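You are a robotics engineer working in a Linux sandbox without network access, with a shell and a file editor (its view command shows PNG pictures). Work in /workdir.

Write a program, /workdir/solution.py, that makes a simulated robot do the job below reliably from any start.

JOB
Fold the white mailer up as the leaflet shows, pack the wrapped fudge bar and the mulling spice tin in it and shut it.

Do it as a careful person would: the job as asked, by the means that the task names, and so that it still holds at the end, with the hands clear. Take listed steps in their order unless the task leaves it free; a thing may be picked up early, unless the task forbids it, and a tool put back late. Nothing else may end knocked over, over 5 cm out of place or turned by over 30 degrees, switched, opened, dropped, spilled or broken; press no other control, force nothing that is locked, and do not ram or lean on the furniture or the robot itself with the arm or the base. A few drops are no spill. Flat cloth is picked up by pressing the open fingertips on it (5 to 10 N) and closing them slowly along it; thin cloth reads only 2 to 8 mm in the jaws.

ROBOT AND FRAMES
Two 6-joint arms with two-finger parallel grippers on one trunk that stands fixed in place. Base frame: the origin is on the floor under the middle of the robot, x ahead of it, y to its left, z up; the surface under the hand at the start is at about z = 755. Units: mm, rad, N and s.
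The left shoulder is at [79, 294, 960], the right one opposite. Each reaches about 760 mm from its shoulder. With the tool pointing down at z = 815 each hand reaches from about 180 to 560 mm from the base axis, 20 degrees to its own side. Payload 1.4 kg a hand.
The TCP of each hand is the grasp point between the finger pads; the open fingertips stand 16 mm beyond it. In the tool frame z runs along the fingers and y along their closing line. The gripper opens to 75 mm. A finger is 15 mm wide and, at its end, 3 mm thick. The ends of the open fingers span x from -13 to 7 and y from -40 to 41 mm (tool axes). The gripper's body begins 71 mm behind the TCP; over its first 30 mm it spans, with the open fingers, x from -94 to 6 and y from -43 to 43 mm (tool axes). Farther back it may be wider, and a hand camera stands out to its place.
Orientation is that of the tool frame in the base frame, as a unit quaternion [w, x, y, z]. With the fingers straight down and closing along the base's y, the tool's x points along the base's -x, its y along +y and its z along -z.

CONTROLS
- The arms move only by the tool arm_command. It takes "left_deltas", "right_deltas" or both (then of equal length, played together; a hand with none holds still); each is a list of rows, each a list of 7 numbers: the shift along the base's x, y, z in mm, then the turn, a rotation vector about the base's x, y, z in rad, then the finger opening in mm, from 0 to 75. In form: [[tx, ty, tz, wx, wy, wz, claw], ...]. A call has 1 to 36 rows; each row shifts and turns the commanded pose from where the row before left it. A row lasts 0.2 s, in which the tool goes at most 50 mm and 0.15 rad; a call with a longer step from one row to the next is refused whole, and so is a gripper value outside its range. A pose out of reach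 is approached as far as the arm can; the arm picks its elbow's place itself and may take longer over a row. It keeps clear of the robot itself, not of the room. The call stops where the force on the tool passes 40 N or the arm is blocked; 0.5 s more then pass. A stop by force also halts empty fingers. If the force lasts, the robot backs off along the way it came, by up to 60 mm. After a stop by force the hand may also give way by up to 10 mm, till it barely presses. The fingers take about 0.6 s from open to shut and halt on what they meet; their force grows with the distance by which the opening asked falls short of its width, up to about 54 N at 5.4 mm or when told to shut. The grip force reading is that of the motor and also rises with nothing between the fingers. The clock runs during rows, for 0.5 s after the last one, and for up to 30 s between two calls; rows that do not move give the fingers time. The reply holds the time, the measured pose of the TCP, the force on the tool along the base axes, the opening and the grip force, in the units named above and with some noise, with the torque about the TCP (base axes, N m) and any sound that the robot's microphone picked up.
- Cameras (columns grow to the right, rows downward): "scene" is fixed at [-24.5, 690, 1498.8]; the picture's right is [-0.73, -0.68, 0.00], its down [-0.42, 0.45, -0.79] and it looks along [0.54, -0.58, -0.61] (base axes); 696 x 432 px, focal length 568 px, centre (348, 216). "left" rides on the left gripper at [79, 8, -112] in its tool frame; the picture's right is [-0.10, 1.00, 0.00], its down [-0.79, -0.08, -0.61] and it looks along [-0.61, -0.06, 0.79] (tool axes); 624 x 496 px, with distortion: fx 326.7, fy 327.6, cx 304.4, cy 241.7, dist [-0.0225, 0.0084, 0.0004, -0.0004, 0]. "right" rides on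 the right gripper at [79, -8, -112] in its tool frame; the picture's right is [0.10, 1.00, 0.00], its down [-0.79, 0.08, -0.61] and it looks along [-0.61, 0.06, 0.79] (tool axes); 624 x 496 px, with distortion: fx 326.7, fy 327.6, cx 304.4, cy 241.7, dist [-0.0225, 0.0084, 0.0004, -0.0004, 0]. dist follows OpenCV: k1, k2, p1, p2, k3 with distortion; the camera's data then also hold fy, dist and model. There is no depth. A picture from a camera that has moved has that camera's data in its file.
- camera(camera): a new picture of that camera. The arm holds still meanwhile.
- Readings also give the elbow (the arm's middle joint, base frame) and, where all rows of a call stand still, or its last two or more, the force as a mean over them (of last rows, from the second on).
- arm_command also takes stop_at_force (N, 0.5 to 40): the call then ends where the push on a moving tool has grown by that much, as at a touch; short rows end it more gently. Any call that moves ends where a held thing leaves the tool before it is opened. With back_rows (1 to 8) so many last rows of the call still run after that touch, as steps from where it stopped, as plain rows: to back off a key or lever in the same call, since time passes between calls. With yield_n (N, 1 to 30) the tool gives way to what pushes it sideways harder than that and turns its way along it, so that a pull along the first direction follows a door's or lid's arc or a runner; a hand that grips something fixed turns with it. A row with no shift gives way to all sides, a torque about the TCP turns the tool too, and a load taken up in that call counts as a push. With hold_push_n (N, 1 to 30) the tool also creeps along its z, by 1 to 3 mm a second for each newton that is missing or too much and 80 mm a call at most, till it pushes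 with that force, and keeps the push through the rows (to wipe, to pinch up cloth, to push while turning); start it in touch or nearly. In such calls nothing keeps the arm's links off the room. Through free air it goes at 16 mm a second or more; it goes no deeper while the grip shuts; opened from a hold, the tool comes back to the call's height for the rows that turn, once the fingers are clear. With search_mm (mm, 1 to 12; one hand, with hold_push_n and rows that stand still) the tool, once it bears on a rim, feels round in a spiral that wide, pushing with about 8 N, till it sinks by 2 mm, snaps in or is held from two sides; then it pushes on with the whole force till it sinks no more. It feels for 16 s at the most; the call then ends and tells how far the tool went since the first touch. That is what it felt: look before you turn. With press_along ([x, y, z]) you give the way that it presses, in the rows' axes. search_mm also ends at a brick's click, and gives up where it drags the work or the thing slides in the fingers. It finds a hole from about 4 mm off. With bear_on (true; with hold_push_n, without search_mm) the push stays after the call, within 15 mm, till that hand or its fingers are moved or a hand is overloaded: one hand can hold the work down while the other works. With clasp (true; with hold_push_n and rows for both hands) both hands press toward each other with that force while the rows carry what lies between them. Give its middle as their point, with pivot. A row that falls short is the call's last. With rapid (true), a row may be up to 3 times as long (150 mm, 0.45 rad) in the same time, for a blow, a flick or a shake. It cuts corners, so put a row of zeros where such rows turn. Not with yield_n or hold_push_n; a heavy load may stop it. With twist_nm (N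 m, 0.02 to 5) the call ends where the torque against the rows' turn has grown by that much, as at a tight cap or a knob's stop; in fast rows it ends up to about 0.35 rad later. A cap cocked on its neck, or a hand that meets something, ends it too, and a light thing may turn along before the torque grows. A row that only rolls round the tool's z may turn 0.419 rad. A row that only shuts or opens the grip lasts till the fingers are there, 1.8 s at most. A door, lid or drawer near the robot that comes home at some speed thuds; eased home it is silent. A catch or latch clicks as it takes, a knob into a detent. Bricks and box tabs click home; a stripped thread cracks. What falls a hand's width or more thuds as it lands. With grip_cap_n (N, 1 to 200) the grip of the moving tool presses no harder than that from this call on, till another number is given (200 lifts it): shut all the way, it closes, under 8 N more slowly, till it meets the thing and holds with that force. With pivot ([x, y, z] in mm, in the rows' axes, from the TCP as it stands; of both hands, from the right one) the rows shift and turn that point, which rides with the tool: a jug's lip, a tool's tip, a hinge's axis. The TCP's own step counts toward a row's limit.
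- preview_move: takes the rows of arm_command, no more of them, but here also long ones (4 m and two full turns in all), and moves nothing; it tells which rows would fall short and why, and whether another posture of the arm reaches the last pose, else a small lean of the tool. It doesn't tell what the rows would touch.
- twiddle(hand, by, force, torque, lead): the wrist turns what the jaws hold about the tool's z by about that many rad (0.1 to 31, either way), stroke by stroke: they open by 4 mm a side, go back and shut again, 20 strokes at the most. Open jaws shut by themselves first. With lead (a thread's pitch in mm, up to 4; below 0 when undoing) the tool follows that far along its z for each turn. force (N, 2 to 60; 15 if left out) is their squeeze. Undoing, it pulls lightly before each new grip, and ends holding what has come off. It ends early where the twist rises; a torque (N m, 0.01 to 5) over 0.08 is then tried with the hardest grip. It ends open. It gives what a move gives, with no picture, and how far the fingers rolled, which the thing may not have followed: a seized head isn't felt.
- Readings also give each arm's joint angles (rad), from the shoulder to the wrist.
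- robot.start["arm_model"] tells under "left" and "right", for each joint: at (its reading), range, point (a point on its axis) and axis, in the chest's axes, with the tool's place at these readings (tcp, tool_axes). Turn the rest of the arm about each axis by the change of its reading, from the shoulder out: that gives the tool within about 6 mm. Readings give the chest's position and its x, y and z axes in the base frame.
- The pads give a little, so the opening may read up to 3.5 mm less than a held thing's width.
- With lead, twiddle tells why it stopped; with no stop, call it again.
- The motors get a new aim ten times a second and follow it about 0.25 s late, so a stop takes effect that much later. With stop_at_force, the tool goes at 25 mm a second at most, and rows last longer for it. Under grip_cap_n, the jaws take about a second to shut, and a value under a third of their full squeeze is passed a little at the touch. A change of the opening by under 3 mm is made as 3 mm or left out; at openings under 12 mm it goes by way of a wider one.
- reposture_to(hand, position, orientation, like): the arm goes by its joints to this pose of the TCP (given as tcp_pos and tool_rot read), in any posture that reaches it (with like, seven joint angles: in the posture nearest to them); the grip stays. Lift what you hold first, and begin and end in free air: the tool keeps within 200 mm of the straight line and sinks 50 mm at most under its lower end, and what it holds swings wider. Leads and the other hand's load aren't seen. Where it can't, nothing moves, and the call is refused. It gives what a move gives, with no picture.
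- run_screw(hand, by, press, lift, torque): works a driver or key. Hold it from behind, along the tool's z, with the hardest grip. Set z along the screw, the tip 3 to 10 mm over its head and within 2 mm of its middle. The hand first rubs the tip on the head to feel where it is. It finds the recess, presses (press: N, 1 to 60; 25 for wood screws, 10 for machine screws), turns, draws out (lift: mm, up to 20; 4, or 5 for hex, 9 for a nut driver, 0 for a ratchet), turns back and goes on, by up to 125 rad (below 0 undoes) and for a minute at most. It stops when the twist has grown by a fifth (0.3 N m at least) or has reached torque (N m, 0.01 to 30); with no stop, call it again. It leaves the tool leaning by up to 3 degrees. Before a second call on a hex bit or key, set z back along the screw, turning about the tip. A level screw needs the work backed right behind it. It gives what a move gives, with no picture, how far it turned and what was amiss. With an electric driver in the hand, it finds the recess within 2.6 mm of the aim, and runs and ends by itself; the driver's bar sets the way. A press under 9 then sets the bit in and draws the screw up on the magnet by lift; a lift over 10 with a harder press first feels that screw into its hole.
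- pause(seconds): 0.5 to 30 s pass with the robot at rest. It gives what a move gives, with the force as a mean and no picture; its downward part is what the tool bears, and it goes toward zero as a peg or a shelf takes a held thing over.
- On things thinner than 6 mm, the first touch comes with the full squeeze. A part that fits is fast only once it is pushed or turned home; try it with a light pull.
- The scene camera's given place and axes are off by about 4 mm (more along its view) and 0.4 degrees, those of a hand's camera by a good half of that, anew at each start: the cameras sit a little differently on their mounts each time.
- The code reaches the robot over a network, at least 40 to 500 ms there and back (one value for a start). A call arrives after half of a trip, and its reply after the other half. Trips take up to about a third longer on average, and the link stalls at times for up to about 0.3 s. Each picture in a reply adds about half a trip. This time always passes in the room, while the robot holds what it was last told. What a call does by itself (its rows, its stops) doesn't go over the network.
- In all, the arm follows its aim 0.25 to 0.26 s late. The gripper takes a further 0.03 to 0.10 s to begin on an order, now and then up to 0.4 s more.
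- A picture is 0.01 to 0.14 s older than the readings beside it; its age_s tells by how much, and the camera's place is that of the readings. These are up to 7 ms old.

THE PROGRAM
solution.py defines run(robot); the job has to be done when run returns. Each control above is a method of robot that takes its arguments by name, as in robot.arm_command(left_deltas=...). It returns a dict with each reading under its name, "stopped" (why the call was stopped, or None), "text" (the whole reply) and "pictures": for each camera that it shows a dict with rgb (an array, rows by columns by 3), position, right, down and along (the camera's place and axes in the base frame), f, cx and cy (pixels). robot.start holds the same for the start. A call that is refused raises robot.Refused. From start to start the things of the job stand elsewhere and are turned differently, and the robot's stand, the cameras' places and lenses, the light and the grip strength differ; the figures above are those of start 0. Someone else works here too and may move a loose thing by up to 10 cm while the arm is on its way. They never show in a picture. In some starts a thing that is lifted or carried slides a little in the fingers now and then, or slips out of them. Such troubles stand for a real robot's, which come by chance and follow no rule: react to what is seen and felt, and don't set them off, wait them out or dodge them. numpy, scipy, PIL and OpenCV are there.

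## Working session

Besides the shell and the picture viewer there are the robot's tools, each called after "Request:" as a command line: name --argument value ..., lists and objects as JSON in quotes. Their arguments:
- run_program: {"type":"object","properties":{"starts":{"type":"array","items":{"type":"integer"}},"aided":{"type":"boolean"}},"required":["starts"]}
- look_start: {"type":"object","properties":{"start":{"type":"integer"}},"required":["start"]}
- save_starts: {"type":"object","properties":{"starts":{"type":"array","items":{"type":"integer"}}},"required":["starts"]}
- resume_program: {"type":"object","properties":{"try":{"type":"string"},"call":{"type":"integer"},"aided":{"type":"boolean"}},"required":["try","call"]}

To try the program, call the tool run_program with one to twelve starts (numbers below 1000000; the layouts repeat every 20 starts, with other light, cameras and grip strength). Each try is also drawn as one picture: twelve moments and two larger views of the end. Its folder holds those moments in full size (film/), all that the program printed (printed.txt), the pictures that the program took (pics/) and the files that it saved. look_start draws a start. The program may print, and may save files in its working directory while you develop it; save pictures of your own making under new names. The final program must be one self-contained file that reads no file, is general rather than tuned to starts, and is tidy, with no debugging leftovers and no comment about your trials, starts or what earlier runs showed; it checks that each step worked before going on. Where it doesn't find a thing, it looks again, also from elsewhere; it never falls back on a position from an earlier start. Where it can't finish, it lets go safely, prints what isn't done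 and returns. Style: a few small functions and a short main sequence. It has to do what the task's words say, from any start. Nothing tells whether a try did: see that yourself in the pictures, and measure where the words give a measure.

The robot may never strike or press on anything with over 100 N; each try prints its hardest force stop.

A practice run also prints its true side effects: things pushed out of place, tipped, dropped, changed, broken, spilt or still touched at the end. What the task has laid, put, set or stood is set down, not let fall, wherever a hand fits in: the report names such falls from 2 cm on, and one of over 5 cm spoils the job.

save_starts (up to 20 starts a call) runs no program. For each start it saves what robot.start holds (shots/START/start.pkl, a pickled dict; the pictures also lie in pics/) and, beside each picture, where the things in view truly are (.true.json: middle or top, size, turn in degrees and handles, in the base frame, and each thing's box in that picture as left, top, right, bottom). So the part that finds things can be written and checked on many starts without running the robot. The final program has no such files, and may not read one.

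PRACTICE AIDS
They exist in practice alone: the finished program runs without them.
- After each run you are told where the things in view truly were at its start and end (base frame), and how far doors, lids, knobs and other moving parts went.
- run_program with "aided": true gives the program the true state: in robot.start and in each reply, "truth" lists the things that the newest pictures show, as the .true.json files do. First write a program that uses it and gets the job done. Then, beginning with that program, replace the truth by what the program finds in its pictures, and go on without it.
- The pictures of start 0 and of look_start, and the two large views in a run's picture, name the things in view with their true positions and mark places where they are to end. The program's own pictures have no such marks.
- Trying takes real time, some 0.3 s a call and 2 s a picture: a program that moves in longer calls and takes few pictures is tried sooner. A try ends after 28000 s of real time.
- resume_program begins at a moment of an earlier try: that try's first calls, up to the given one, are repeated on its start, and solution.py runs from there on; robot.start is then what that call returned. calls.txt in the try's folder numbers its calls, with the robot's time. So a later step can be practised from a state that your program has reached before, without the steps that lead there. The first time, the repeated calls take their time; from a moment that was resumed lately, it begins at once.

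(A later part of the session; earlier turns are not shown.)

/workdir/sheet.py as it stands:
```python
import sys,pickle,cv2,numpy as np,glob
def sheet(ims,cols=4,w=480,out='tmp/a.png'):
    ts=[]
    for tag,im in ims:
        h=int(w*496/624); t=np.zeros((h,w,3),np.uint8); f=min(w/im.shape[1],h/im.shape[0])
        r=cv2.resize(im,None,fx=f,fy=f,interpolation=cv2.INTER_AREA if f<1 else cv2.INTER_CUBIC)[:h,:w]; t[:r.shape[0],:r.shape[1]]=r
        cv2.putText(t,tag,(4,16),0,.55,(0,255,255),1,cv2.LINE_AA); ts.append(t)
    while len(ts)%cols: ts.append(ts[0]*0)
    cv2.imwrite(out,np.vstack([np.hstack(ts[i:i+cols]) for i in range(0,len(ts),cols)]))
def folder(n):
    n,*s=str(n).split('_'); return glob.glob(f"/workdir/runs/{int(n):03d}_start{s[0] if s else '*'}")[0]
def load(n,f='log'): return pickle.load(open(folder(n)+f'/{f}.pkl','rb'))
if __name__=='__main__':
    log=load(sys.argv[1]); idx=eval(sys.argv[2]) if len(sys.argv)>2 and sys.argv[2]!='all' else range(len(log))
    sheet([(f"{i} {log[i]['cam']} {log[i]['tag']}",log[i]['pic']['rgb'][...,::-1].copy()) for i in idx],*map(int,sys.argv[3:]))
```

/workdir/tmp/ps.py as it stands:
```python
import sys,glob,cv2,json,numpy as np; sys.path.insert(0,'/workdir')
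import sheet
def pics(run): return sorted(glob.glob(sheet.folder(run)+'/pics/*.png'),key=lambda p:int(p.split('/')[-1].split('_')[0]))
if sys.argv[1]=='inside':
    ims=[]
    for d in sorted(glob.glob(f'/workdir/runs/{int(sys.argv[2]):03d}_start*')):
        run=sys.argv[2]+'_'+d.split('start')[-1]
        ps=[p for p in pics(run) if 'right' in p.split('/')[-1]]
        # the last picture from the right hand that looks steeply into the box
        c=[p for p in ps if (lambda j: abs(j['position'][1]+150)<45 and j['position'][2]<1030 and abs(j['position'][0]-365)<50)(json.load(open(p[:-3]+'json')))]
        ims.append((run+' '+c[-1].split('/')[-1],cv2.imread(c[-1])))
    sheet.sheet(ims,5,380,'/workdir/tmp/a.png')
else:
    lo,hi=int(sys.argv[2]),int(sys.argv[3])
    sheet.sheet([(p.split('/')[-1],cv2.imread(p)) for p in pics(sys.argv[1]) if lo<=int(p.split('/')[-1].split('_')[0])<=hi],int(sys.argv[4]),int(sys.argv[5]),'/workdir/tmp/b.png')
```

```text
truly, parts that move: white mailer left wall top turns from 90 (shut) to 0 (open) degrees: 0 at the start, -0.1 to 91.4 on the way, 80 at the end; white mailer left inner wall turns from 90 (shut) to 0 (open) degrees: 0 at the start, 0 to 110.9 on the way, 99.2 at the end; white mailer left back ear turns from 90 (shut) to 0 (open) degrees: 0 at the start, -32.2 to 158.8 on the way, 89.5 at the end; white mailer left outer wall turns from 90 (shut) to 0 (open) degrees: -0 at the start, -0.1 to 90.3 on the way, 89.6 at the end; white mailer left lid wing turns from 90 (shut) to 0 (open) degrees: 0 at the start, -13.3 to 157.3 on the way, 92.6 at the end; white mailer left front ear turns from 90 (shut) to 0 (open) degrees: -0 at the start, -27.8 to 158.2 on the way, 89.5 at the end; white mailer back wall turns from 90 (shut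) to 0 (open) degrees: -0 at the start, -0.2 to 149.4 on the way, 91 at the end; white mailer lid turns from 90 (shut) to 0 (open) degrees: -0 at the start, -1.5 to 91.5 on the way, 91.1 at the end
Trouble: the fudge bar is not where it was seen
Trouble: the lid does not stay shut
Trouble: the lid does not stay shut
Trouble: the lid does not stay shut
Trouble: the mailer is not in sight
The mailer is folded, packed and shut.

start 263: the program ran to its end; ended at 996 s after 508 calls; force stops 0; side effects: none; picture: runs/091_start263/film.png
truly, at the start (base frame, mm): white mailer middle [325.0, -70.0, 756.0], turned -90.0 degrees; wrapped fudge bar middle [454.0, 312.0, 764.0], turned -7.0 degrees; white mailer inside top [329.0, -70.0, 758.0], turned -90.0 degrees; mulling spice tin middle [457.0, -337.0, 764.0], turned -98.0 degrees; white mailer left inner wall middle [325.0, 116.0, 756.0], turned to 0.0 degrees (shut 90.0, open 0.0); white mailer left wall top middle [325.0, 83.0, 756.0], turned to 0.0 degrees (shut 90.0, open 0.0); white mailer left outer wall middle [325.0, 49.0, 756.0], turned to -0.0 degrees (shut 90.0, open 0.0); white mailer left front ear middle [242.0, 39.0, 756.0], turned to -0.0 degrees (shut 90.0, open 0.0); white mailer left back ear middle [408.0, 39.0, 756.0], turned to 0.0 degrees (shut 90.0, open 0.0); white mailer left lid wing middle [493.0, 29.0, 756.0], turned to 0.0 degrees (shut 90.0, open 0.0); white mailer front wall middle [241.0, -70.0, 756.0], turned to 0.0 degrees (shut 90.0, open 0.0); white mailer back wall middle [410.0, -70.0, 756.0], turned to -0.0 degrees (shut 90.0, open 0.0); white mailer lid middle [492.0, -70.0, 756.0], turned to -0.0 degrees (shut 90.0, open 0.0); white mailer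 right inner wall middle [325.0, -256.0, 756.0], turned to 0.0 degrees (shut 90.0, open 0.0); white mailer right front ear middle [242.0, -179.0, 756.0], turned to -0.0 degrees (shut 90.0, open 0.0); white mailer right outer wall middle [325.0, -189.0, 756.0], turned to -0.0 degrees (shut 90.0, open 0.0)
truly, at the end (base frame, mm): white mailer middle [386.0, -6.0, 756.0], turned -90.0 degrees; white mailer left wall top middle [386.0, 79.0, 818.0], turned to 79.4 degrees (shut 90.0, open 0.0); white mailer right wall top middle [386.0, -92.0, 818.0], turned to 83.1 degrees (shut 90.0, open 0.0); white mailer left lid wing middle [387.0, 70.0, 793.0], turned to 91.6 degrees (shut 90.0, open 0.0); white mailer left outer wall middle [386.0, 82.0, 787.0], turned to 89.6 degrees (shut 90.0, open 0.0); white mailer left inner wall middle [386.0, 75.0, 789.0], turned to 99.8 degrees (shut 90.0, open 0.0); white mailer right lid wing middle [387.0, -84.0, 793.0], turned to 89.5 degrees (shut 90.0, open 0.0); white mailer right outer wall middle [386.0, -95.0, 787.0], turned to 89.6 degrees (shut 90.0, open 0.0); white mailer right inner wall middle [386.0, -88.0, 788.0], turned to 96.2 degrees (shut 90.0, open 0.0); white mailer lid middle [386.0, -6.0, 815.0], turned to 91.2 degrees (shut 90.0, open 0.0); white mailer tuck flap middle [335.0, -6.0, 786.0], turned to 88.4 degrees (shut 90.0, open 0.0); white mailer front wall middle [332.0, -6.0, 787.0], turned to 89.2 degrees (shut 90.0, open 0.0); white mailer back wall middle [439.0, -7.0, 787.0], turned to 91.2 degrees (shut 90.0, open 0.0); leaflet middle [740.0, 150.0, 888.0], turned -90.0 degrees
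truly, parts that move: white mailer left inner wall turns from 90 (shut) to 0 (open) degrees: 0 at the start, 0 to 111.3 on the way, 99.8 at the end; white mailer left wall top turns from 90 (shut) to 0 (open) degrees: 0 at the start, -0.1 to 82.5 on the way, 79.4 at the end; white mailer left outer wall turns from 90 (shut) to 0 (open) degrees: -0 at the start, -0.3 to 90 on the way, 89.6 at the end; white mailer left front ear turns from 90 (shut) to 0 (open) degrees: -0 at the start, -28.4 to 155.1 on the way, 89.5 at the end; white mailer left back ear turns from 90 (shut) to 0 (open) degrees: 0 at the start, -38.3 to 156.5 on the way, 89.5 at the end; white mailer left lid wing turns from 90 (shut) to 0 (open) degrees: 0 at the start, -13.3 to 156.8 on the way, 91.6 at the end; white mailer front wall turns from 90 (shut) to 0 (open) degrees: 0 at the start, 0 to 148.7 on the way, 89.2 at the end; white mailer back wall turns from 90 (shut) to 0 (open) degrees: -0 at the start, -0.1 to 150.9 on the way, 91.2 at the end
Trouble: the front wall does not stand
The mailer is folded, packed and shut.

start 264: the program ran to its end; ended at 950 s after 498 calls; force stops 0; side effects: none; picture: runs/091_start264/film.png
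truly, at the start (base frame, mm): white mailer middle [375.0, -20.0, 756.0], turned -90.0 degrees; wrapped fudge bar middle [534.0, 345.0, 764.0], turned 122.0 degrees; white mailer inside top [379.0, -20.0, 758.0], turned -90.0 degrees; mulling spice tin middle [528.0, -298.0, 764.0], turned -95.0 degrees; white mailer right front ear middle [292.0, -129.0, 756.0], turned to -0.0 degrees (shut 90.0, open 0.0); white mailer left front ear middle [292.0, 89.0, 756.0], turned to -0.0 degrees (shut 90.0, open 0.0); white mailer right outer wall middle [375.0, -139.0, 756.0], turned to -0.0 degrees (shut 90.0, open 0.0); white mailer left inner wall middle [375.0, 166.0, 756.0], turned to 0.0 degrees (shut 90.0, open 0.0); white mailer left wall top middle [375.0, 133.0, 756.0], turned to 0.0 degrees (shut 90.0, open 0.0); white mailer right wall top middle [375.0, -173.0, 756.0], turned to 0.0 degrees (shut 90.0, open 0.0); white mailer front wall middle [291.0, -20.0, 756.0], turned to 0.0 degrees (shut 90.0, open 0.0); white mailer left outer wall middle [375.0, 99.0, 756.0], turned to -0.0 degrees (shut 90.0, open 0.0); white mailer right inner wall middle [375.0, -206.0, 756.0], turned to 0.0 degrees (shut 90.0, open 0.0); white mailer right back ear middle [458.0, -129.0, 756.0], turned to 0.0 degrees (shut 90.0, open 0.0); white mailer left back ear middle [458.0, 89.0, 756.0], turned to 0.0 degrees (shut 90.0, open 0.0); white mailer back wall middle [460.0, -20.0, 756.0], turned to -0.0 degrees (shut 90.0, open 0.0)
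truly, at the end (base frame, mm): white mailer middle [381.0, -1.0, 756.0], turned -90.0 degrees; white mailer left wall top middle [382.0, 84.0, 818.0], turned to 80.0 degrees (shut 90.0, open 0.0); white mailer right wall top middle [380.0, -86.0, 818.0], turned to 82.7 degrees (shut 90.0, open 0.0); white mailer left lid wing middle [382.0, 76.0, 794.0], turned to 91.8 degrees (shut 90.0, open 0.0); white mailer left outer wall middle [382.0, 88.0, 787.0], turned to 89.6 degrees (shut 90.0, open 0.0); white mailer left inner wall middle [382.0, 81.0, 789.0], turned to 99.3 degrees (shut 90.0, open 0.0); white mailer right lid wing middle [381.0, -77.0, 794.0], turned to 91.5 degrees (shut 90.0, open 0.0); white mailer right outer wall middle [380.0, -89.0, 787.0], turned to 89.6 degrees (shut 90.0, open 0.0); white mailer right inner wall middle [380.0, -82.0, 788.0], turned to 96.5 degrees (shut 90.0, open 0.0); white mailer lid middle [382.0, -1.0, 816.0], turned to 90.5 degrees (shut 90.0, open 0.0); white mailer tuck flap middle [330.0, 0.0, 787.0], turned to 89.1 degrees (shut 90.0, open 0.0); white mailer front wall middle [327.0, 0.0, 787.0], turned to 89.2 degrees (shut 90.0, open 0.0); white mailer back wall middle [435.0, -1.0, 787.0], turned to 91.2 degrees (shut 90.0, open 0.0); leaflet middle [777.0, 219.0, 888.0], turned -92.0 degrees
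truly, parts that move: white mailer right front ear turns from 90 (shut) to 0 (open) degrees: -0 at the start, -27.8 to 156.4 on the way, 89.6 at the end; white mailer left front ear turns from 90 (shut) to 0 (open) degrees: -0 at the start, -27.8 to 149.6 on the way, 89.5 at the end; white mailer right outer wall turns from 90 (shut) to 0 (open) degrees: -0 at the start, -1.6 to 90.4 on the way, 89.6 at the end; white mailer left inner wall turns from 90 (shut) to 0 (open) degrees: 0 at the start, 0 to 109.7 on the way, 99.3 at the end; white mailer left wall top turns from 90 (shut) to 0 (open) degrees: 0 at the start, -0.2 to 90.4 on the way, 80 at the end; white mailer right wall top turns from 90 (shut) to 0 (open) degrees: 0 at the start, -1 to 86.9 on the way, 82.7 at the end; white mailer front wall turns from 90 (shut) to 0 (open) degrees: 0 at the start, 0 to 148.6 on the way, 89.2 at the end; white mailer left outer wall turns from 90 (shut) to 0 (open) degrees: -0 at the start, -0.2 to 90.2 on the way, 89.6 at the end
The mailer is folded, packed and shut.

start 265: the program ran to its end; ended at 929 s after 494 calls; force stops 0; side effects: none; picture: runs/091_start265/film.png
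truly, at the start (base frame, mm): white mailer middle [375.0, 130.0, 756.0], turned -90.0 degrees; wrapped fudge bar middle [511.0, 474.0, 764.0], turned -93.0 degrees; white mailer inside top [379.0, 130.0, 758.0], turned -90.0 degrees; mulling spice tin middle [544.0, -192.0, 764.0], turned -44.0 degrees; white mailer left inner wall middle [375.0, 316.0, 756.0], turned to 0.0 degrees (shut 90.0, open 0.0); white mailer left wall top middle [375.0, 283.0, 756.0], turned to 0.0 degrees (shut 90.0, open 0.0); white mailer left front ear middle [292.0, 239.0, 756.0], turned to -0.0 degrees (shut 90.0, open 0.0); white mailer left outer wall middle [375.0, 249.0, 756.0], turned to -0.0 degrees (shut 90.0, open 0.0); white mailer right inner wall middle [375.0, -56.0, 756.0], turned to 0.0 degrees (shut 90.0, open 0.0); white mailer left back ear middle [458.0, 239.0, 756.0], turned to 0.0 degrees (shut 90.0, open 0.0); white mailer right wall top middle [375.0, -23.0, 756.0], turned to 0.0 degrees (shut 90.0, open 0.0); white mailer front wall middle [291.0, 130.0, 756.0], turned to 0.0 degrees (shut 90.0, open 0.0)
truly, at the end (base frame, mm): white mailer middle [387.0, 0.0, 756.0], turned -90.0 degrees; white mailer left wall top middle [387.0, 85.0, 818.0], turned to 81.2 degrees (shut 90.0, open 0.0); white mailer right wall top middle [386.0, -86.0, 818.0], turned to 83.6 degrees (shut 90.0, open 0.0); white mailer left lid wing middle [388.0, 76.0, 793.0], turned to 91.4 degrees (shut 90.0, open 0.0); white mailer left outer wall middle [387.0, 88.0, 787.0], turned to 89.6 degrees (shut 90.0, open 0.0); white mailer left inner wall middle [387.0, 81.0, 789.0], turned to 98.1 degrees (shut 90.0, open 0.0); white mailer right lid wing middle [387.0, -77.0,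 793.0], turned to 91.5 degrees (shut 90.0, open 0.0); white mailer right outer wall middle [386.0, -89.0, 787.0], turned to 89.6 degrees (shut 90.0, open 0.0); white mailer right inner wall middle [386.0, -82.0, 788.0], turned to 95.6 degrees (shut 90.0, open 0.0); white mailer lid middle [387.0, 0.0, 815.0], turned to 91.2 degrees (shut 90.0, open 0.0); white mailer tuck flap middle [335.0, 0.0, 786.0], turned to 88.3 degrees (shut 90.0, open 0.0); white mailer front wall middle [332.0, 0.0, 787.0], turned to 89.2 degrees (shut 90.0, open 0.0); white mailer back wall middle [440.0, -1.0, 787.0], turned to 91.2 degrees (shut 90.0, open 0.0)
truly, parts that move: white mailer left inner wall turns from 90 (shut) to 0 (open) degrees: 0 at the start, 0 to 111.7 on the way, 98.1 at the end; white mailer left wall top turns from 90 (shut) to 0 (open) degrees: 0 at the start, -0.2 to 92 on the way, 81.2 at the end; white mailer left front ear turns from 90 (shut) to 0 (open) degrees: -0 at the start, -28.7 to 154.7 on the way, 89.5 at the end; white mailer left outer wall turns from 90 (shut) to 0 (open) degrees: -0 at the start, -0 to 90.3 on the way, 89.6 at the end; white mailer right inner wall turns from 90 (shut) to 0 (open) degrees: 0 at the start, 0 to 104.3 on the way, 95.6 at the end; white mailer left back ear turns from 90 (shut) to 0 (open) degrees: 0 at the start, -34.2 to 161.4 on the way, 89.5 at the end; white mailer right wall top turns from 90 (shut) to 0 (open) degrees: 0 at the start, -0.9 to 98.1 on the way, 83.6 at the end; white mailer front wall turns from 90 (shut) to 0 (open) degrees: 0 at the start, 0 to 148.8 on the way, 89.2 at the end
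The mailer is folded, packed and shut.

start 266: the program ran to its end; ended at 906 s after 488 calls; force stops 0; side effects: none; picture: runs/091_start266/film.png
truly, at the start (base frame, mm): white mailer middle [325.0, 80.0, 756.0], turned -90.0 degrees; wrapped fudge bar middle [445.0, 435.0, 764.0], turned 145.0 degrees; white mailer inside top [329.0, 80.0, 758.0], turned -90.0 degrees; mulling spice tin middle [476.0, -184.0, 764.0], turned -95.0 degrees; white mailer right front ear middle [242.0, -29.0, 756.0], turned to -0.0 degrees (shut 90.0, open 0.0); white mailer right outer wall middle [325.0, -39.0, 756.0], turned to -0.0 degrees (shut 90.0, open 0.0); white mailer right wall top middle [325.0, -73.0, 756.0], turned to 0.0 degrees (shut 90.0, open 0.0); white mailer right inner wall middle [325.0, -106.0, 756.0], turned to 0.0 degrees (shut 90.0, open 0.0); white mailer front wall middle [241.0, 80.0, 756.0], turned to 0.0 degrees (shut 90.0, open 0.0); white mailer right back ear middle [408.0, -29.0, 756.0], turned to 0.0 degrees (shut 90.0, open 0.0); white mailer back wall middle [410.0, 80.0, 756.0], turned to -0.0 degrees (shut 90.0, open 0.0); white mailer right lid wing middle [493.0, -19.0, 756.0], turned to 0.0 degrees (shut 90.0, open 0.0); white mailer left front ear middle [242.0, 189.0, 756.0], turned to -0.0 degrees (shut 90.0, open 0.0); white mailer left outer wall middle [325.0, 199.0, 756.0], turned to -0.0 degrees (shut 90.0, open 0.0); white mailer left inner wall middle [325.0, 266.0, 756.0], turned to 0.0 degrees (shut 90.0, open 0.0); white mailer lid middle [492.0, 80.0, 756.0], turned to -0.0 degrees (shut 90.0, open 0.0)
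truly, at the end (base frame, mm): white mailer middle [384.0, 2.0, 756.0], turned -90.0 degrees; white mailer left wall top middle [383.0, 87.0, 818.0], turned to 81.2 degrees (shut 90.0, open 0.0); white mailer right wall top middle [384.0, -83.0, 818.0], turned to 83.3 degrees (shut 90.0, open 0.0); white mailer left lid wing middle [384.0, 78.0, 793.0], turned to 93.1 degrees (shut 90.0, open 0.0); white mailer left outer wall middle [383.0, 91.0, 787.0], turned to 89.6 degrees (shut 90.0, open 0.0); white mailer left inner wall middle [383.0, 84.0, 789.0], turned to 98.1 degrees (shut 90.0, open 0.0); white mailer right lid wing middle [385.0, -74.0, 793.0], turned to 91.3 degrees (shut 90.0, open 0.0); white mailer right outer wall middle [384.0, -86.0, 787.0], turned to 89.6 degrees (shut 90.0, open 0.0); white mailer right inner wall middle [384.0, -79.0, 788.0], turned to 95.9 degrees (shut 90.0, open 0.0); white mailer lid middle [384.0, 2.0, 815.0], turned to 91.1 degrees (shut 90.0, open 0.0); white mailer tuck flap middle [332.0, 2.0, 786.0], turned to 88.5 degrees (shut 90.0, open 0.0); white mailer front wall middle [329.0, 2.0, 787.0], turned to 89.2 degrees (shut 90.0, open 0.0); white mailer back wall middle [437.0, 2.0, 787.0], turned to 91.2 degrees (shut 90.0, open 0.0); leaflet middle [740.0, 300.0, 888.0], turned -90.0 degrees
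truly, parts that move: white mailer right front ear turns from 90 (shut) to 0 (open) degrees: -0 at the start, -28.4 to 152.5 on the way, 89.5 at the end; white mailer right outer wall turns from 90 (shut) to 0 (open) degrees: -0 at the start, -0.1 to 90.4 on the way, 89.6 at the end; white mailer right wall top turns from 90 (shut) to 0 (open) degrees: 0 at the start, -0.7 to 98 on the way, 83.3 at the end; white mailer right inner wall turns from 90 (shut) to 0 (open) degrees: 0 at the start, 0 to 109.4 on the way, 95.9 at the end; white mailer front wall turns from 90 (shut) to 0 (open) degrees: 0 at the start, 0 to 148.8 on the way, 89.2 at the end; white mailer right back ear turns from 90 (shut) to 0 (open) degrees: 0 at the start, -31.5 to 157.9 on the way, 89.5 at the end; white mailer back wall turns from 90 (shut) to 0 (open) degrees: -0 at the start, -0.1 to 149.2 on the way, 91.2 at the end; white mailer right lid wing turns from 90 (shut) to 0 (open) degrees: 0 at the start, -0.9 to 159.5 on the way, 91.3 at the end
The mailer is folded, packed and shut.

start 267: the program ran to its end; ended at 851 s after 489 calls; force stops 0; side effects: none; picture: runs/091_start267/film.png
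truly, at the start (base frame, mm): white mailer middle [375.0, -20.0, 756.0], turned -90.0 degrees; wrapped fudge bar middle [521.0, 329.0, 764.0], turned 1.0 degrees; white mailer inside top [379.0, -20.0, 758.0], turned -90.0 degrees; mulling spice tin middle [544.0, -294.0, 764.0], turned 88.0 degrees; white mailer right inner wall middle [375.0, -206.0, 756.0], turned to 0.0 degrees (shut 90.0, open 0.0); white mailer right wall top middle [375.0, -173.0, 756.0], turned to 0.0 degrees (shut 90.0, open 0.0); white mailer left inner wall middle [375.0, 166.0, 756.0], turned to 0.0 degrees (shut 90.0, open 0.0); white mailer right front ear middle [292.0, -129.0, 756.0], turned to -0.0 degrees (shut 90.0, open 0.0); white mailer right outer wall middle [375.0, -139.0, 756.0], turned to -0.0 degrees (shut 90.0, open 0.0); white mailer left wall top middle [375.0, 133.0, 756.0], turned to 0.0 degrees (shut 90.0, open 0.0)
truly, at the end (base frame, mm): white mailer middle [374.0, -1.0, 756.0], turned -90.0 degrees; white mailer left wall top middle [374.0, 85.0, 818.0], turned to 80.6 degrees (shut 90.0, open 0.0); white mailer right wall top middle [373.0, -86.0, 818.0], turned to 81.4 degrees (shut 90.0, open 0.0); white mailer left lid wing middle [375.0, 76.0, 793.0], turned to 92.0 degrees (shut 90.0, open 0.0); white mailer right lid wing middle [375.0, -77.0, 793.0], turned to 91.9 degrees (shut 90.0, open 0.0); white mailer left outer wall middle [374.0, 88.0, 787.0], turned to 89.6 degrees (shut 90.0, open 0.0); white mailer right outer wall middle [373.0, -89.0, 787.0], turned to 89.6 degrees (shut 90.0, open 0.0); white mailer left inner wall middle [374.0, 81.0, 789.0], turned to 98.6 degrees (shut 90.0, open 0.0); white mailer right inner wall middle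 [373.0, -82.0, 789.0], turned to 97.8 degrees (shut 90.0, open 0.0); white mailer lid middle [374.0, -1.0, 815.0], turned to 91.3 degrees (shut 90.0, open 0.0); white mailer front wall middle [320.0, 0.0, 787.0], turned to 89.3 degrees (shut 90.0, open 0.0); white mailer tuck flap middle [323.0, 0.0, 786.0], turned to 88.3 degrees (shut 90.0, open 0.0); white mailer back wall middle [427.0, -1.0, 787.0], turned to 91.1 degrees (shut 90.0, open 0.0); leaflet middle [775.0, 206.0, 888.0], turned -90.0 degrees
truly, parts that move: white mailer right inner wall turns from 90 (shut) to 0 (open) degrees: 0 at the start, 0 to 111.2 on the way, 97.8 at the end; white mailer right wall top turns from 90 (shut) to 0 (open) degrees: 0 at the start, -1 to 88.8 on the way, 81.4 at the end; white mailer left inner wall turns from 90 (shut) to 0 (open) degrees: 0 at the start, 0 to 108.8 on the way, 98.6 at the end; white mailer right front ear turns from 90 (shut) to 0 (open) degrees: -0 at the start, -9.3 to 149.5 on the way, 89.5 at the end; white mailer right outer wall turns from 90 (shut) to 0 (open) degrees: -0 at the start, -0.6 to 90.4 on the way, 89.6 at the end; white mailer left wall top turns from 90 (shut) to 0 (open) degrees: 0 at the start, -0.1 to 90.2 on the way, 80.6 at the end; white mailer left outer wall turns from 90 (shut) to 0 (open) degrees: -0 at the start, -0 to 89.9 on the way, 89.6 at the end; white mailer right back ear turns from 90 (shut) to 0 (open) degrees: 0 at the start, -38.9 to 165 on the way, 89.7 at the end
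The mailer is folded, packed and shut.

start 268: the program ran to its end; ended at 948 s after 511 calls; force stops 1, the hardest at 40 N; side effects: none; picture: runs/091_start268/film.png
truly, at the start (base frame, mm): white mailer middle [275.0, 30.0, 756.0], turned -90.0 degrees; wrapped fudge bar middle [434.0, 368.0, 764.0], turned 168.0 degrees; white mailer inside top [279.0, 30.0, 758.0], turned -90.0 degrees; mulling spice tin middle [404.0, -239.0, 764.0], turned -93.0 degrees; white mailer right wall top middle [275.0, -123.0, 756.0], turned to 0.0 degrees (shut 90.0, open 0.0); white mailer right outer wall middle [275.0, -89.0, 756.0], turned to -0.0 degrees (shut 90.0, open 0.0); white mailer right back ear middle [358.0, -79.0, 756.0], turned to 0.0 degrees (shut 90.0, open 0.0); white mailer right inner wall middle [275.0, -156.0, 756.0], turned to 0.0 degrees (shut 90.0, open 0.0); white mailer left back ear middle [358.0, 139.0, 756.0], turned to 0.0 degrees (shut 90.0, open 0.0); white mailer left inner wall middle [275.0, 216.0, 756.0], turned to 0.0 degrees (shut 90.0, open 0.0); white mailer left wall top middle [275.0, 183.0, 756.0], turned to 0.0 degrees (shut 90.0, open 0.0); white mailer left lid wing middle [443.0, 129.0, 756.0], turned to 0.0 degrees (shut 90.0, open 0.0); white mailer left outer wall middle [275.0, 149.0, 756.0], turned to -0.0 degrees (shut 90.0, open 0.0); white mailer right front ear middle [192.0, -79.0, 756.0], turned to -0.0 degrees (shut 90.0, open 0.0); white mailer right lid wing middle [443.0, -69.0, 756.0], turned to 0.0 degrees (shut 90.0, open 0.0); white mailer back wall middle [360.0, 30.0, 756.0], turned to -0.0 degrees (shut 90.0, open 0.0)
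truly, at the end (base frame, mm): white mailer middle [394.0, 8.0, 756.0], turned -89.0 degrees; white mailer left wall top middle [393.0, 93.0, 818.0], turned to 81.7 degrees (shut 90.0, open 0.0); white mailer right wall top middle [395.0, -77.0, 818.0], turned to 83.5 degrees (shut 90.0, open 0.0); white mailer left lid wing middle [394.0, 83.0, 793.0], turned to 94.0 degrees (shut 90.0, open 0.0); white mailer left outer wall middle [393.0, 96.0, 787.0], turned to 89.6 degrees (shut 90.0, open 0.0); white mailer right lid wing middle [396.0, -70.0, 793.0], turned to 89.0 degrees (shut 90.0, open 0.0); white mailer left inner wall middle [393.0, 89.0, 789.0], turned to 97.6 degrees (shut 90.0, open 0.0); white mailer right outer wall middle [395.0, -81.0, 787.0], turned to 89.6 degrees (shut 90.0, open 0.0); white mailer right inner wall middle [395.0, -74.0, 788.0], turned to 95.8 degrees (shut 90.0, open 0.0); white mailer lid middle [395.0, 8.0, 815.0], turned to 91.2 degrees (shut 90.0, open 0.0); white mailer tuck flap middle [343.0, 7.0, 786.0], turned to 88.4 degrees (shut 90.0, open 0.0); white mailer front wall middle [340.0, 7.0, 787.0], turned to 89.2 degrees (shut 90.0, open 0.0); white mailer back wall middle [448.0, 8.0, 787.0], turned to 91.2 degrees (shut 90.0, open 0.0); leaflet middle [690.0, 250.0, 888.0], turned -90.0 degrees
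truly, parts that move: white mailer right wall top turns from 90 (shut) to 0 (open) degrees: 0 at the start, -0.9 to 97.9 on the way, 83.5 at the end; white mailer right outer wall turns from 90 (shut) to 0 (open) degrees: -0 at the start, -0.9 to 90.3 on the way, 89.6 at the end; white mailer right back ear turns from 90 (shut) to 0 (open) degrees: 0 at the start, -29 to 159.4 on the way, 90 at the end; white mailer right inner wall turns from 90 (shut) to 0 (open) degrees: 0 at the start, 0 to 103.4 on the way, 95.8 at the end; white mailer left back ear turns from 90 (shut) to 0 (open) degrees: 0 at the start, -29 to 160.5 on the way, 89.5 at the end; white mailer left inner wall turns from 90 (shut) to 0 (open) degrees: 0 at the start, 0 to 111.6 on the way, 97.6 at the end; white mailer left wall top turns from 90 (shut) to 0 (open) degrees: 0 at the start, -0.1 to 96.1 on the way, 81.7 at the end; white mailer left lid wing turns from 90 (shut) to 0 (open) degrees: 0 at the start, -13.4 to 161 on the way, 94 at the end
Trouble: stopped in row 4 (left hand): the force on the tool passed its limit at 40 N (the readings are from after the stop); the commanded pose is now the measured one
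The mailer is folded, packed and shut.

start 269: the program ran to its end; ended at 894 s after 503 calls; force stops 0; side effects: none; picture: runs/091_start269/film.png
truly, at the start (base frame, mm): white mailer middle [325.0, 80.0, 756.0], turned -90.0 degrees; wrapped fudge bar middle [388.0, 474.0, 764.0], turned 20.0 degrees; white mailer inside top [329.0, 80.0, 758.0], turned -90.0 degrees; mulling spice tin middle [479.0, -289.0, 764.0], turned -103.0 degrees; white mailer left inner wall middle [325.0, 266.0, 756.0], turned to 0.0 degrees (shut 90.0, open 0.0); white mailer left wall top middle [325.0, 233.0, 756.0], turned to 0.0 degrees (shut 90.0, open 0.0); white mailer left outer wall middle [325.0, 199.0, 756.0], turned to -0.0 degrees (shut 90.0, open 0.0); white mailer left front ear middle [242.0, 189.0, 756.0], turned to -0.0 degrees (shut 90.0, open 0.0); white mailer left back ear middle [408.0, 189.0, 756.0], turned to 0.0 degrees (shut 90.0, open 0.0); white mailer front wall middle [241.0, 80.0, 756.0], turned to 0.0 degrees (shut 90.0, open 0.0); white mailer left lid wing middle [493.0, 179.0, 756.0], turned to 0.0 degrees (shut 90.0, open 0.0); white mailer back wall middle [410.0, 80.0, 756.0], turned to -0.0 degrees (shut 90.0, open 0.0); white mailer lid middle [492.0, 80.0, 756.0], turned to -0.0 degrees (shut 90.0, open 0.0); white mailer right front ear middle [242.0, -29.0, 756.0], turned to -0.0 degrees (shut 90.0, open 0.0); white mailer right inner wall middle [325.0, -106.0, 756.0], turned to 0.0 degrees (shut 90.0, open 0.0); white mailer right outer wall middle [325.0, -39.0, 756.0], turned to -0.0 degrees (shut 90.0, open 0.0)
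truly, at the end (base frame, mm): white mailer middle [388.0, 1.0, 756.0], turned -90.0 degrees; white mailer left wall top middle [389.0, 87.0, 818.0], turned to 80.5 degrees (shut 90.0, open 0.0); white mailer right wall top middle [387.0, -84.0, 818.0], turned to 83.9 degrees (shut 90.0, open 0.0); white mailer left lid wing middle [390.0, 78.0, 793.0], turned to 92.2 degrees (shut 90.0, open 0.0); white mailer right lid wing middle [388.0, -75.0, 793.0], turned to 92.0 degrees (shut 90.0, open 0.0); white mailer left outer wall middle [389.0, 90.0, 787.0], turned to 89.6 degrees (shut 90.0, open 0.0); white mailer right outer wall middle [387.0, -87.0, 787.0], turned to 89.6 degrees (shut 90.0, open 0.0); white mailer left inner wall middle [389.0, 83.0, 789.0], turned to 98.7 degrees (shut 90.0, open 0.0); white mailer right inner wall middle [388.0, -80.0, 788.0], turned to 95.4 degrees (shut 90.0, open 0.0); white mailer lid middle [388.0, 1.0, 815.0], turned to 91.1 degrees (shut 90.0, open 0.0); white mailer tuck flap middle [337.0, 2.0, 786.0], turned to 88.5 degrees (shut 90.0, open 0.0); white mailer front wall middle [334.0, 2.0, 787.0], turned to 89.2 degrees (shut 90.0, open 0.0); white mailer back wall middle [441.0, 1.0, 787.0], turned to 91.2 degrees (shut 90.0, open 0.0); leaflet middle [740.0, 300.0, 888.0], turned -90.0 degrees
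truly, parts that move: white mailer left inner wall turns from 90 (shut) to 0 (open) degrees: 0 at the start, 0 to 106.2 on the way, 98.7 at the end; white mailer left wall top turns from 90 (shut) to 0 (open) degrees: 0 at the start, -0.1 to 91.7 on the way, 80.5 at the end; white mailer left outer wall turns from 90 (shut) to 0 (open) degrees: -0 at the start, -0.1 to 90.4 on the way, 89.6 at the end; white mailer left front ear turns from 90 (shut) to 0 (open) degrees: -0 at the start, -27.8 to 155.8 on the way, 89.5 at the end; white mailer left back ear turns from 90 (shut) to 0 (open) degrees: 0 at the start, -36.1 to 158.6 on the way, 89.5 at the end; white mailer front wall turns from 90 (shut) to 0 (open) degrees: 0 at the start, 0 to 148.5 on the way, 89.2 at the end; white mailer left lid wing turns from 90 (shut) to 0 (open) degrees: 0 at the start, -13.3 to 156.9 on the way, 92.2 at the end; white mailer back wall turns from 90 (shut) to 0 (open) degrees: -0 at the start, -0.1 to 150.4 on the way, 91.2 at the end
The mailer is folded, packed and shut.
```

```bash
cd /workdir; cmp sol.py solution.py && echo same; ls runs/091_start260/pics/*.png | tail -32 | xargs -n1 basename | tr '\n' ' '; echo; tail -95 runs/091_start260/calls.txt | awk '{printf "%s:%s:%s ", $1,$2,substr($4,1,1)}'; echo; ls runs/091_start262/pics/*.png | tail -36 | xargs -n1 basename | tr '\n' ' '; python3 tmp/ps.py inside 91
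```

```text
same
386_right.png 389_right.png 393_right.png 400_right.png 409_right.png 412_left.png 437_left.png 439_right.png 447_left.png 460_left.png 462_left.png 471_right.png 485_right.png 488_left.png 491_right.png 497_left.png 511_left.png 536_left.png 538_left.png 541_left.png 543_left.png 546_left.png 548_left.png 550_left.png 554_left.png 557_left.png 561_left.png 563_left.png 567_left.png 570_left.png 574_left.png 576_left.png 
427:875.0:a 428:876.5:a 429:878.9:a 430:882.4:a 431:883.9:a 432:884.9:a 433:885.2:c 434:888.3:a 435:888.6:c 436:894.6:a 437:895.9:a 438:896.2:c 439:898.0:a 440:899.0:a 441:900.5:a 442:902.9:a 443:903.9:a 444:904.2:c 445:907.7:a 446:908.7:a 447:910.7:a 448:912.3:a 449:914.0:a 450:915.5:a 451:917.1:a 452:918.8:a 453:920.4:a 454:929.2:p 455:931.4:a 456:932.7:a 457:934.7:a 458:935.0:c 459:939.3:a 460:942.7:a 461:944.6:a 462:946.1:a 463:947.1:a 464:948.9:a 465:949.9:a 466:950.9:a 467:952.1:a 468:953.3:a 469:954.5:a 470:955.7:a 471:956.9:a 472:958.1:a 473:961.2:a 474:967.0:p 475:968.8:a 476:970.9:a 477:973.5:a 478:975.3:a 479:976.3:a 480:977.3:a 481:978.3:a 482:978.6:c 483:986.4:a 484:986.7:c 485:994.8:a 486:995.1:c 487:1003.0:a 488:1003.4:c 489:1011.1:a 490:1012.1:a 491:1012.4:c 492:1022.9:a 493:1023.2:c 494:1033.6:a 495:1033.9:c 496:1044.2:a 497:1046.0:a 498:1047.0:a 499:1047.3:c 500:1057.8:a 501:1058.1:c 502:1068.0:a 503:1069.0:a 504:1070.0:a 505:1070.3:c 506:1080.7:a 507:1081.0:c 508:1091.0:a 509:1092.0:a 510:1093.0:a 511:1093.3:c 512:1103.9:a 513:1104.2:c 514:1114.0:a 515:1115.0:a 516:1116.0:a 517:1116.3:c 518:1126.7:a 519:1127.0:c 520:1137.0:a 521:1138.0:a 
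370_left.png 375_left.png 378_left.png 384_left.png 393_left.png 397_right.png 399_right.png 402_right.png 405_right.png 409_right.png 415_right.png 425_right.png 428_left.png 453_left.png 455_right.png 463_left.png 478_left.png 480_left.png 486_right.png 499_right.png 501_left.png 504_right.png 509_left.png 524_left.png 545_left.png 549_left.png 551_left.png 555_left.png 557_left.png 561_left.png 564_right.png 571_left.png 574_right.png 580_left.png 599_left.png 602_right.png 
```

View /workdir/runs/091_start260/film.png

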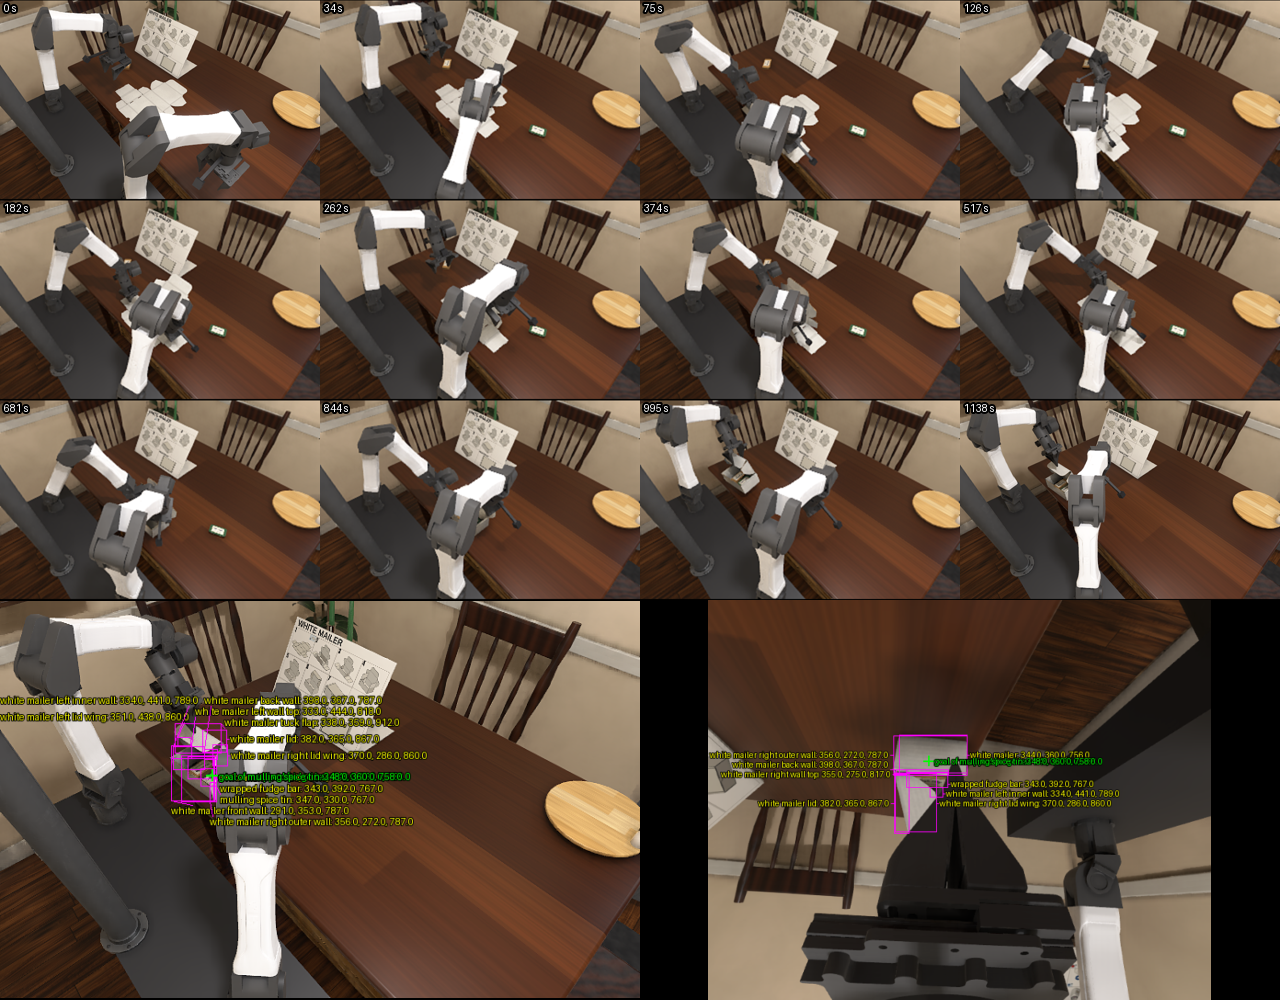

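```bash
cd /workdir; python3 - <<'E'
import cv2,sheet,json
L=[('260',n) for n in ('488_left','491_right','497_left','511_left','536_left','538_left','541_left','543_left','546_left','548_left')]+[('262',n) for n in ('504_right','509_left','524_left','545_left','549_left','551_left','555_left','557_left','561_left','564_right','571_left','574_right','580_left','599_left','602_right')]
ims=[]
for r,n in L:
    p=f'/workdir/runs/091_start{r}/pics/{n}'
    ims.append((r+' '+n,cv2.imread(p+'.png'))); print(r,n,[round(v) for v in json.load(open(p+'.json'))['position']],end='; ')
sheet.sheet(ims,5,380,'/workdir/tmp/b.png')
E
tail -125 runs/091_start262/calls.txt | awk '{printf "%s:%s:%s ", $1,$2,substr($4,1,1)}'
```

```text
260 488_left [384, 272, 1017]; 260 491_right [399, -241, 865]; 260 497_left [386, 272, 1018]; 260 511_left [386, 273, 1017]; 260 536_left [383, 269, 1014]; 260 538_left [365, 376, 1018]; 260 541_left [342, 487, 1020]; 260 543_left [214, 540, 1065]; 260 546_left [296, 596, 1024]; 260 548_left [314, 461, 1020]; 262 504_right [396, -255, 868]; 262 509_left [367, 264, 1009]; 262 524_left [370, 267, 1010]; 262 545_left [365, 264, 1010]; 262 549_left [367, 271, 1012]; 262 551_left [369, 272, 1011]; 262 555_left [370, 273, 1011]; 262 557_left [367, 274, 1011]; 262 561_left [369, 272, 1012]; 262 564_right [388, -252, 866]; 262 571_left [372, 270, 1010]; 262 574_right [391, -250, 868]; 262 580_left [365, 268, 1008]; 262 599_left [368, 274, 1012]; 262 602_right [386, -275, 1019]; 423:816.5:a 424:818.8:a 425:822.1:a 426:823.4:a 427:824.3:a 428:824.5:c 429:827.5:a 430:827.7:c 431:830.6:a 432:832.2:a 433:833.1:a 434:834.4:a 435:835.3:a 436:835.5:c 437:839.4:a 438:843.1:a 439:845.3:a 440:847.0:a 441:853.7:p 442:855.8:a 443:857.2:a 444:859.5:a 445:862.8:a 446:864.1:a 447:865.0:a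 448:865.4:c 449:868.4:a 450:868.6:c 451:874.9:a 452:876.0:a 453:876.2:c 454:877.9:a 455:879.3:a 456:881.7:a 457:882.6:a 458:882.8:c 459:887.4:a 460:888.5:a 461:890.4:a 462:891.9:a 463:893.4:a 464:894.9:a 465:896.4:a 466:897.9:a 467:899.4:a 468:908.1:p 469:910.2:a 470:911.3:a 471:913.3:a 472:913.5:c 473:917.4:a 474:918.3:a 475:919.2:a 476:922.1:a 477:923.4:a 478:925.1:a 479:926.2:a 480:927.3:a 481:928.4:a 482:929.5:a 483:930.7:a 484:931.8:a 485:934.7:a 486:940.4:p 487:942.1:a 488:943.6:a 489:946.1:a 490:947.9:a 491:948.8:a 492:949.0:c 493:952.6:a 494:953.5:a 495:954.4:a 496:954.6:c 497:959.6:a 498:959.8:c 499:963.4:a 500:964.3:a 501:965.2:a 502:965.4:c 503:970.0:a 504:970.2:c 505:973.6:a 506:974.5:a 507:975.4:a 508:975.6:c 509:981.2:a 510:982.3:a 511:982.5:c 512:985.1:a 513:986.4:a 514:988.5:a 515:990.0:a 516:990.9:a 517:991.1:c 518:996.6:a 519:997.7:a 520:997.9:c 521:999.5:a 522:1000.4:a 523:1001.7:a 524:1004.0:a 525:1004.9:a 526:1005.1:c 527:1009.3:a 528:1010.2:a 529:1013.3:a 530:1014.6:a 531:1015.8:a 532:1016.9:a 533:1018.0:a 534:1019.1:a 535:1020.2:a 536:1021.3:a 537:1022.4:a 538:1025.5:a 539:1031.2:p 540:1032.9:a 541:1034.4:a 542:1037.0:a 543:1038.7:a 544:1039.6:a 545:1039.7:c 546:1043.2:a 547:1043.5:c 
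```

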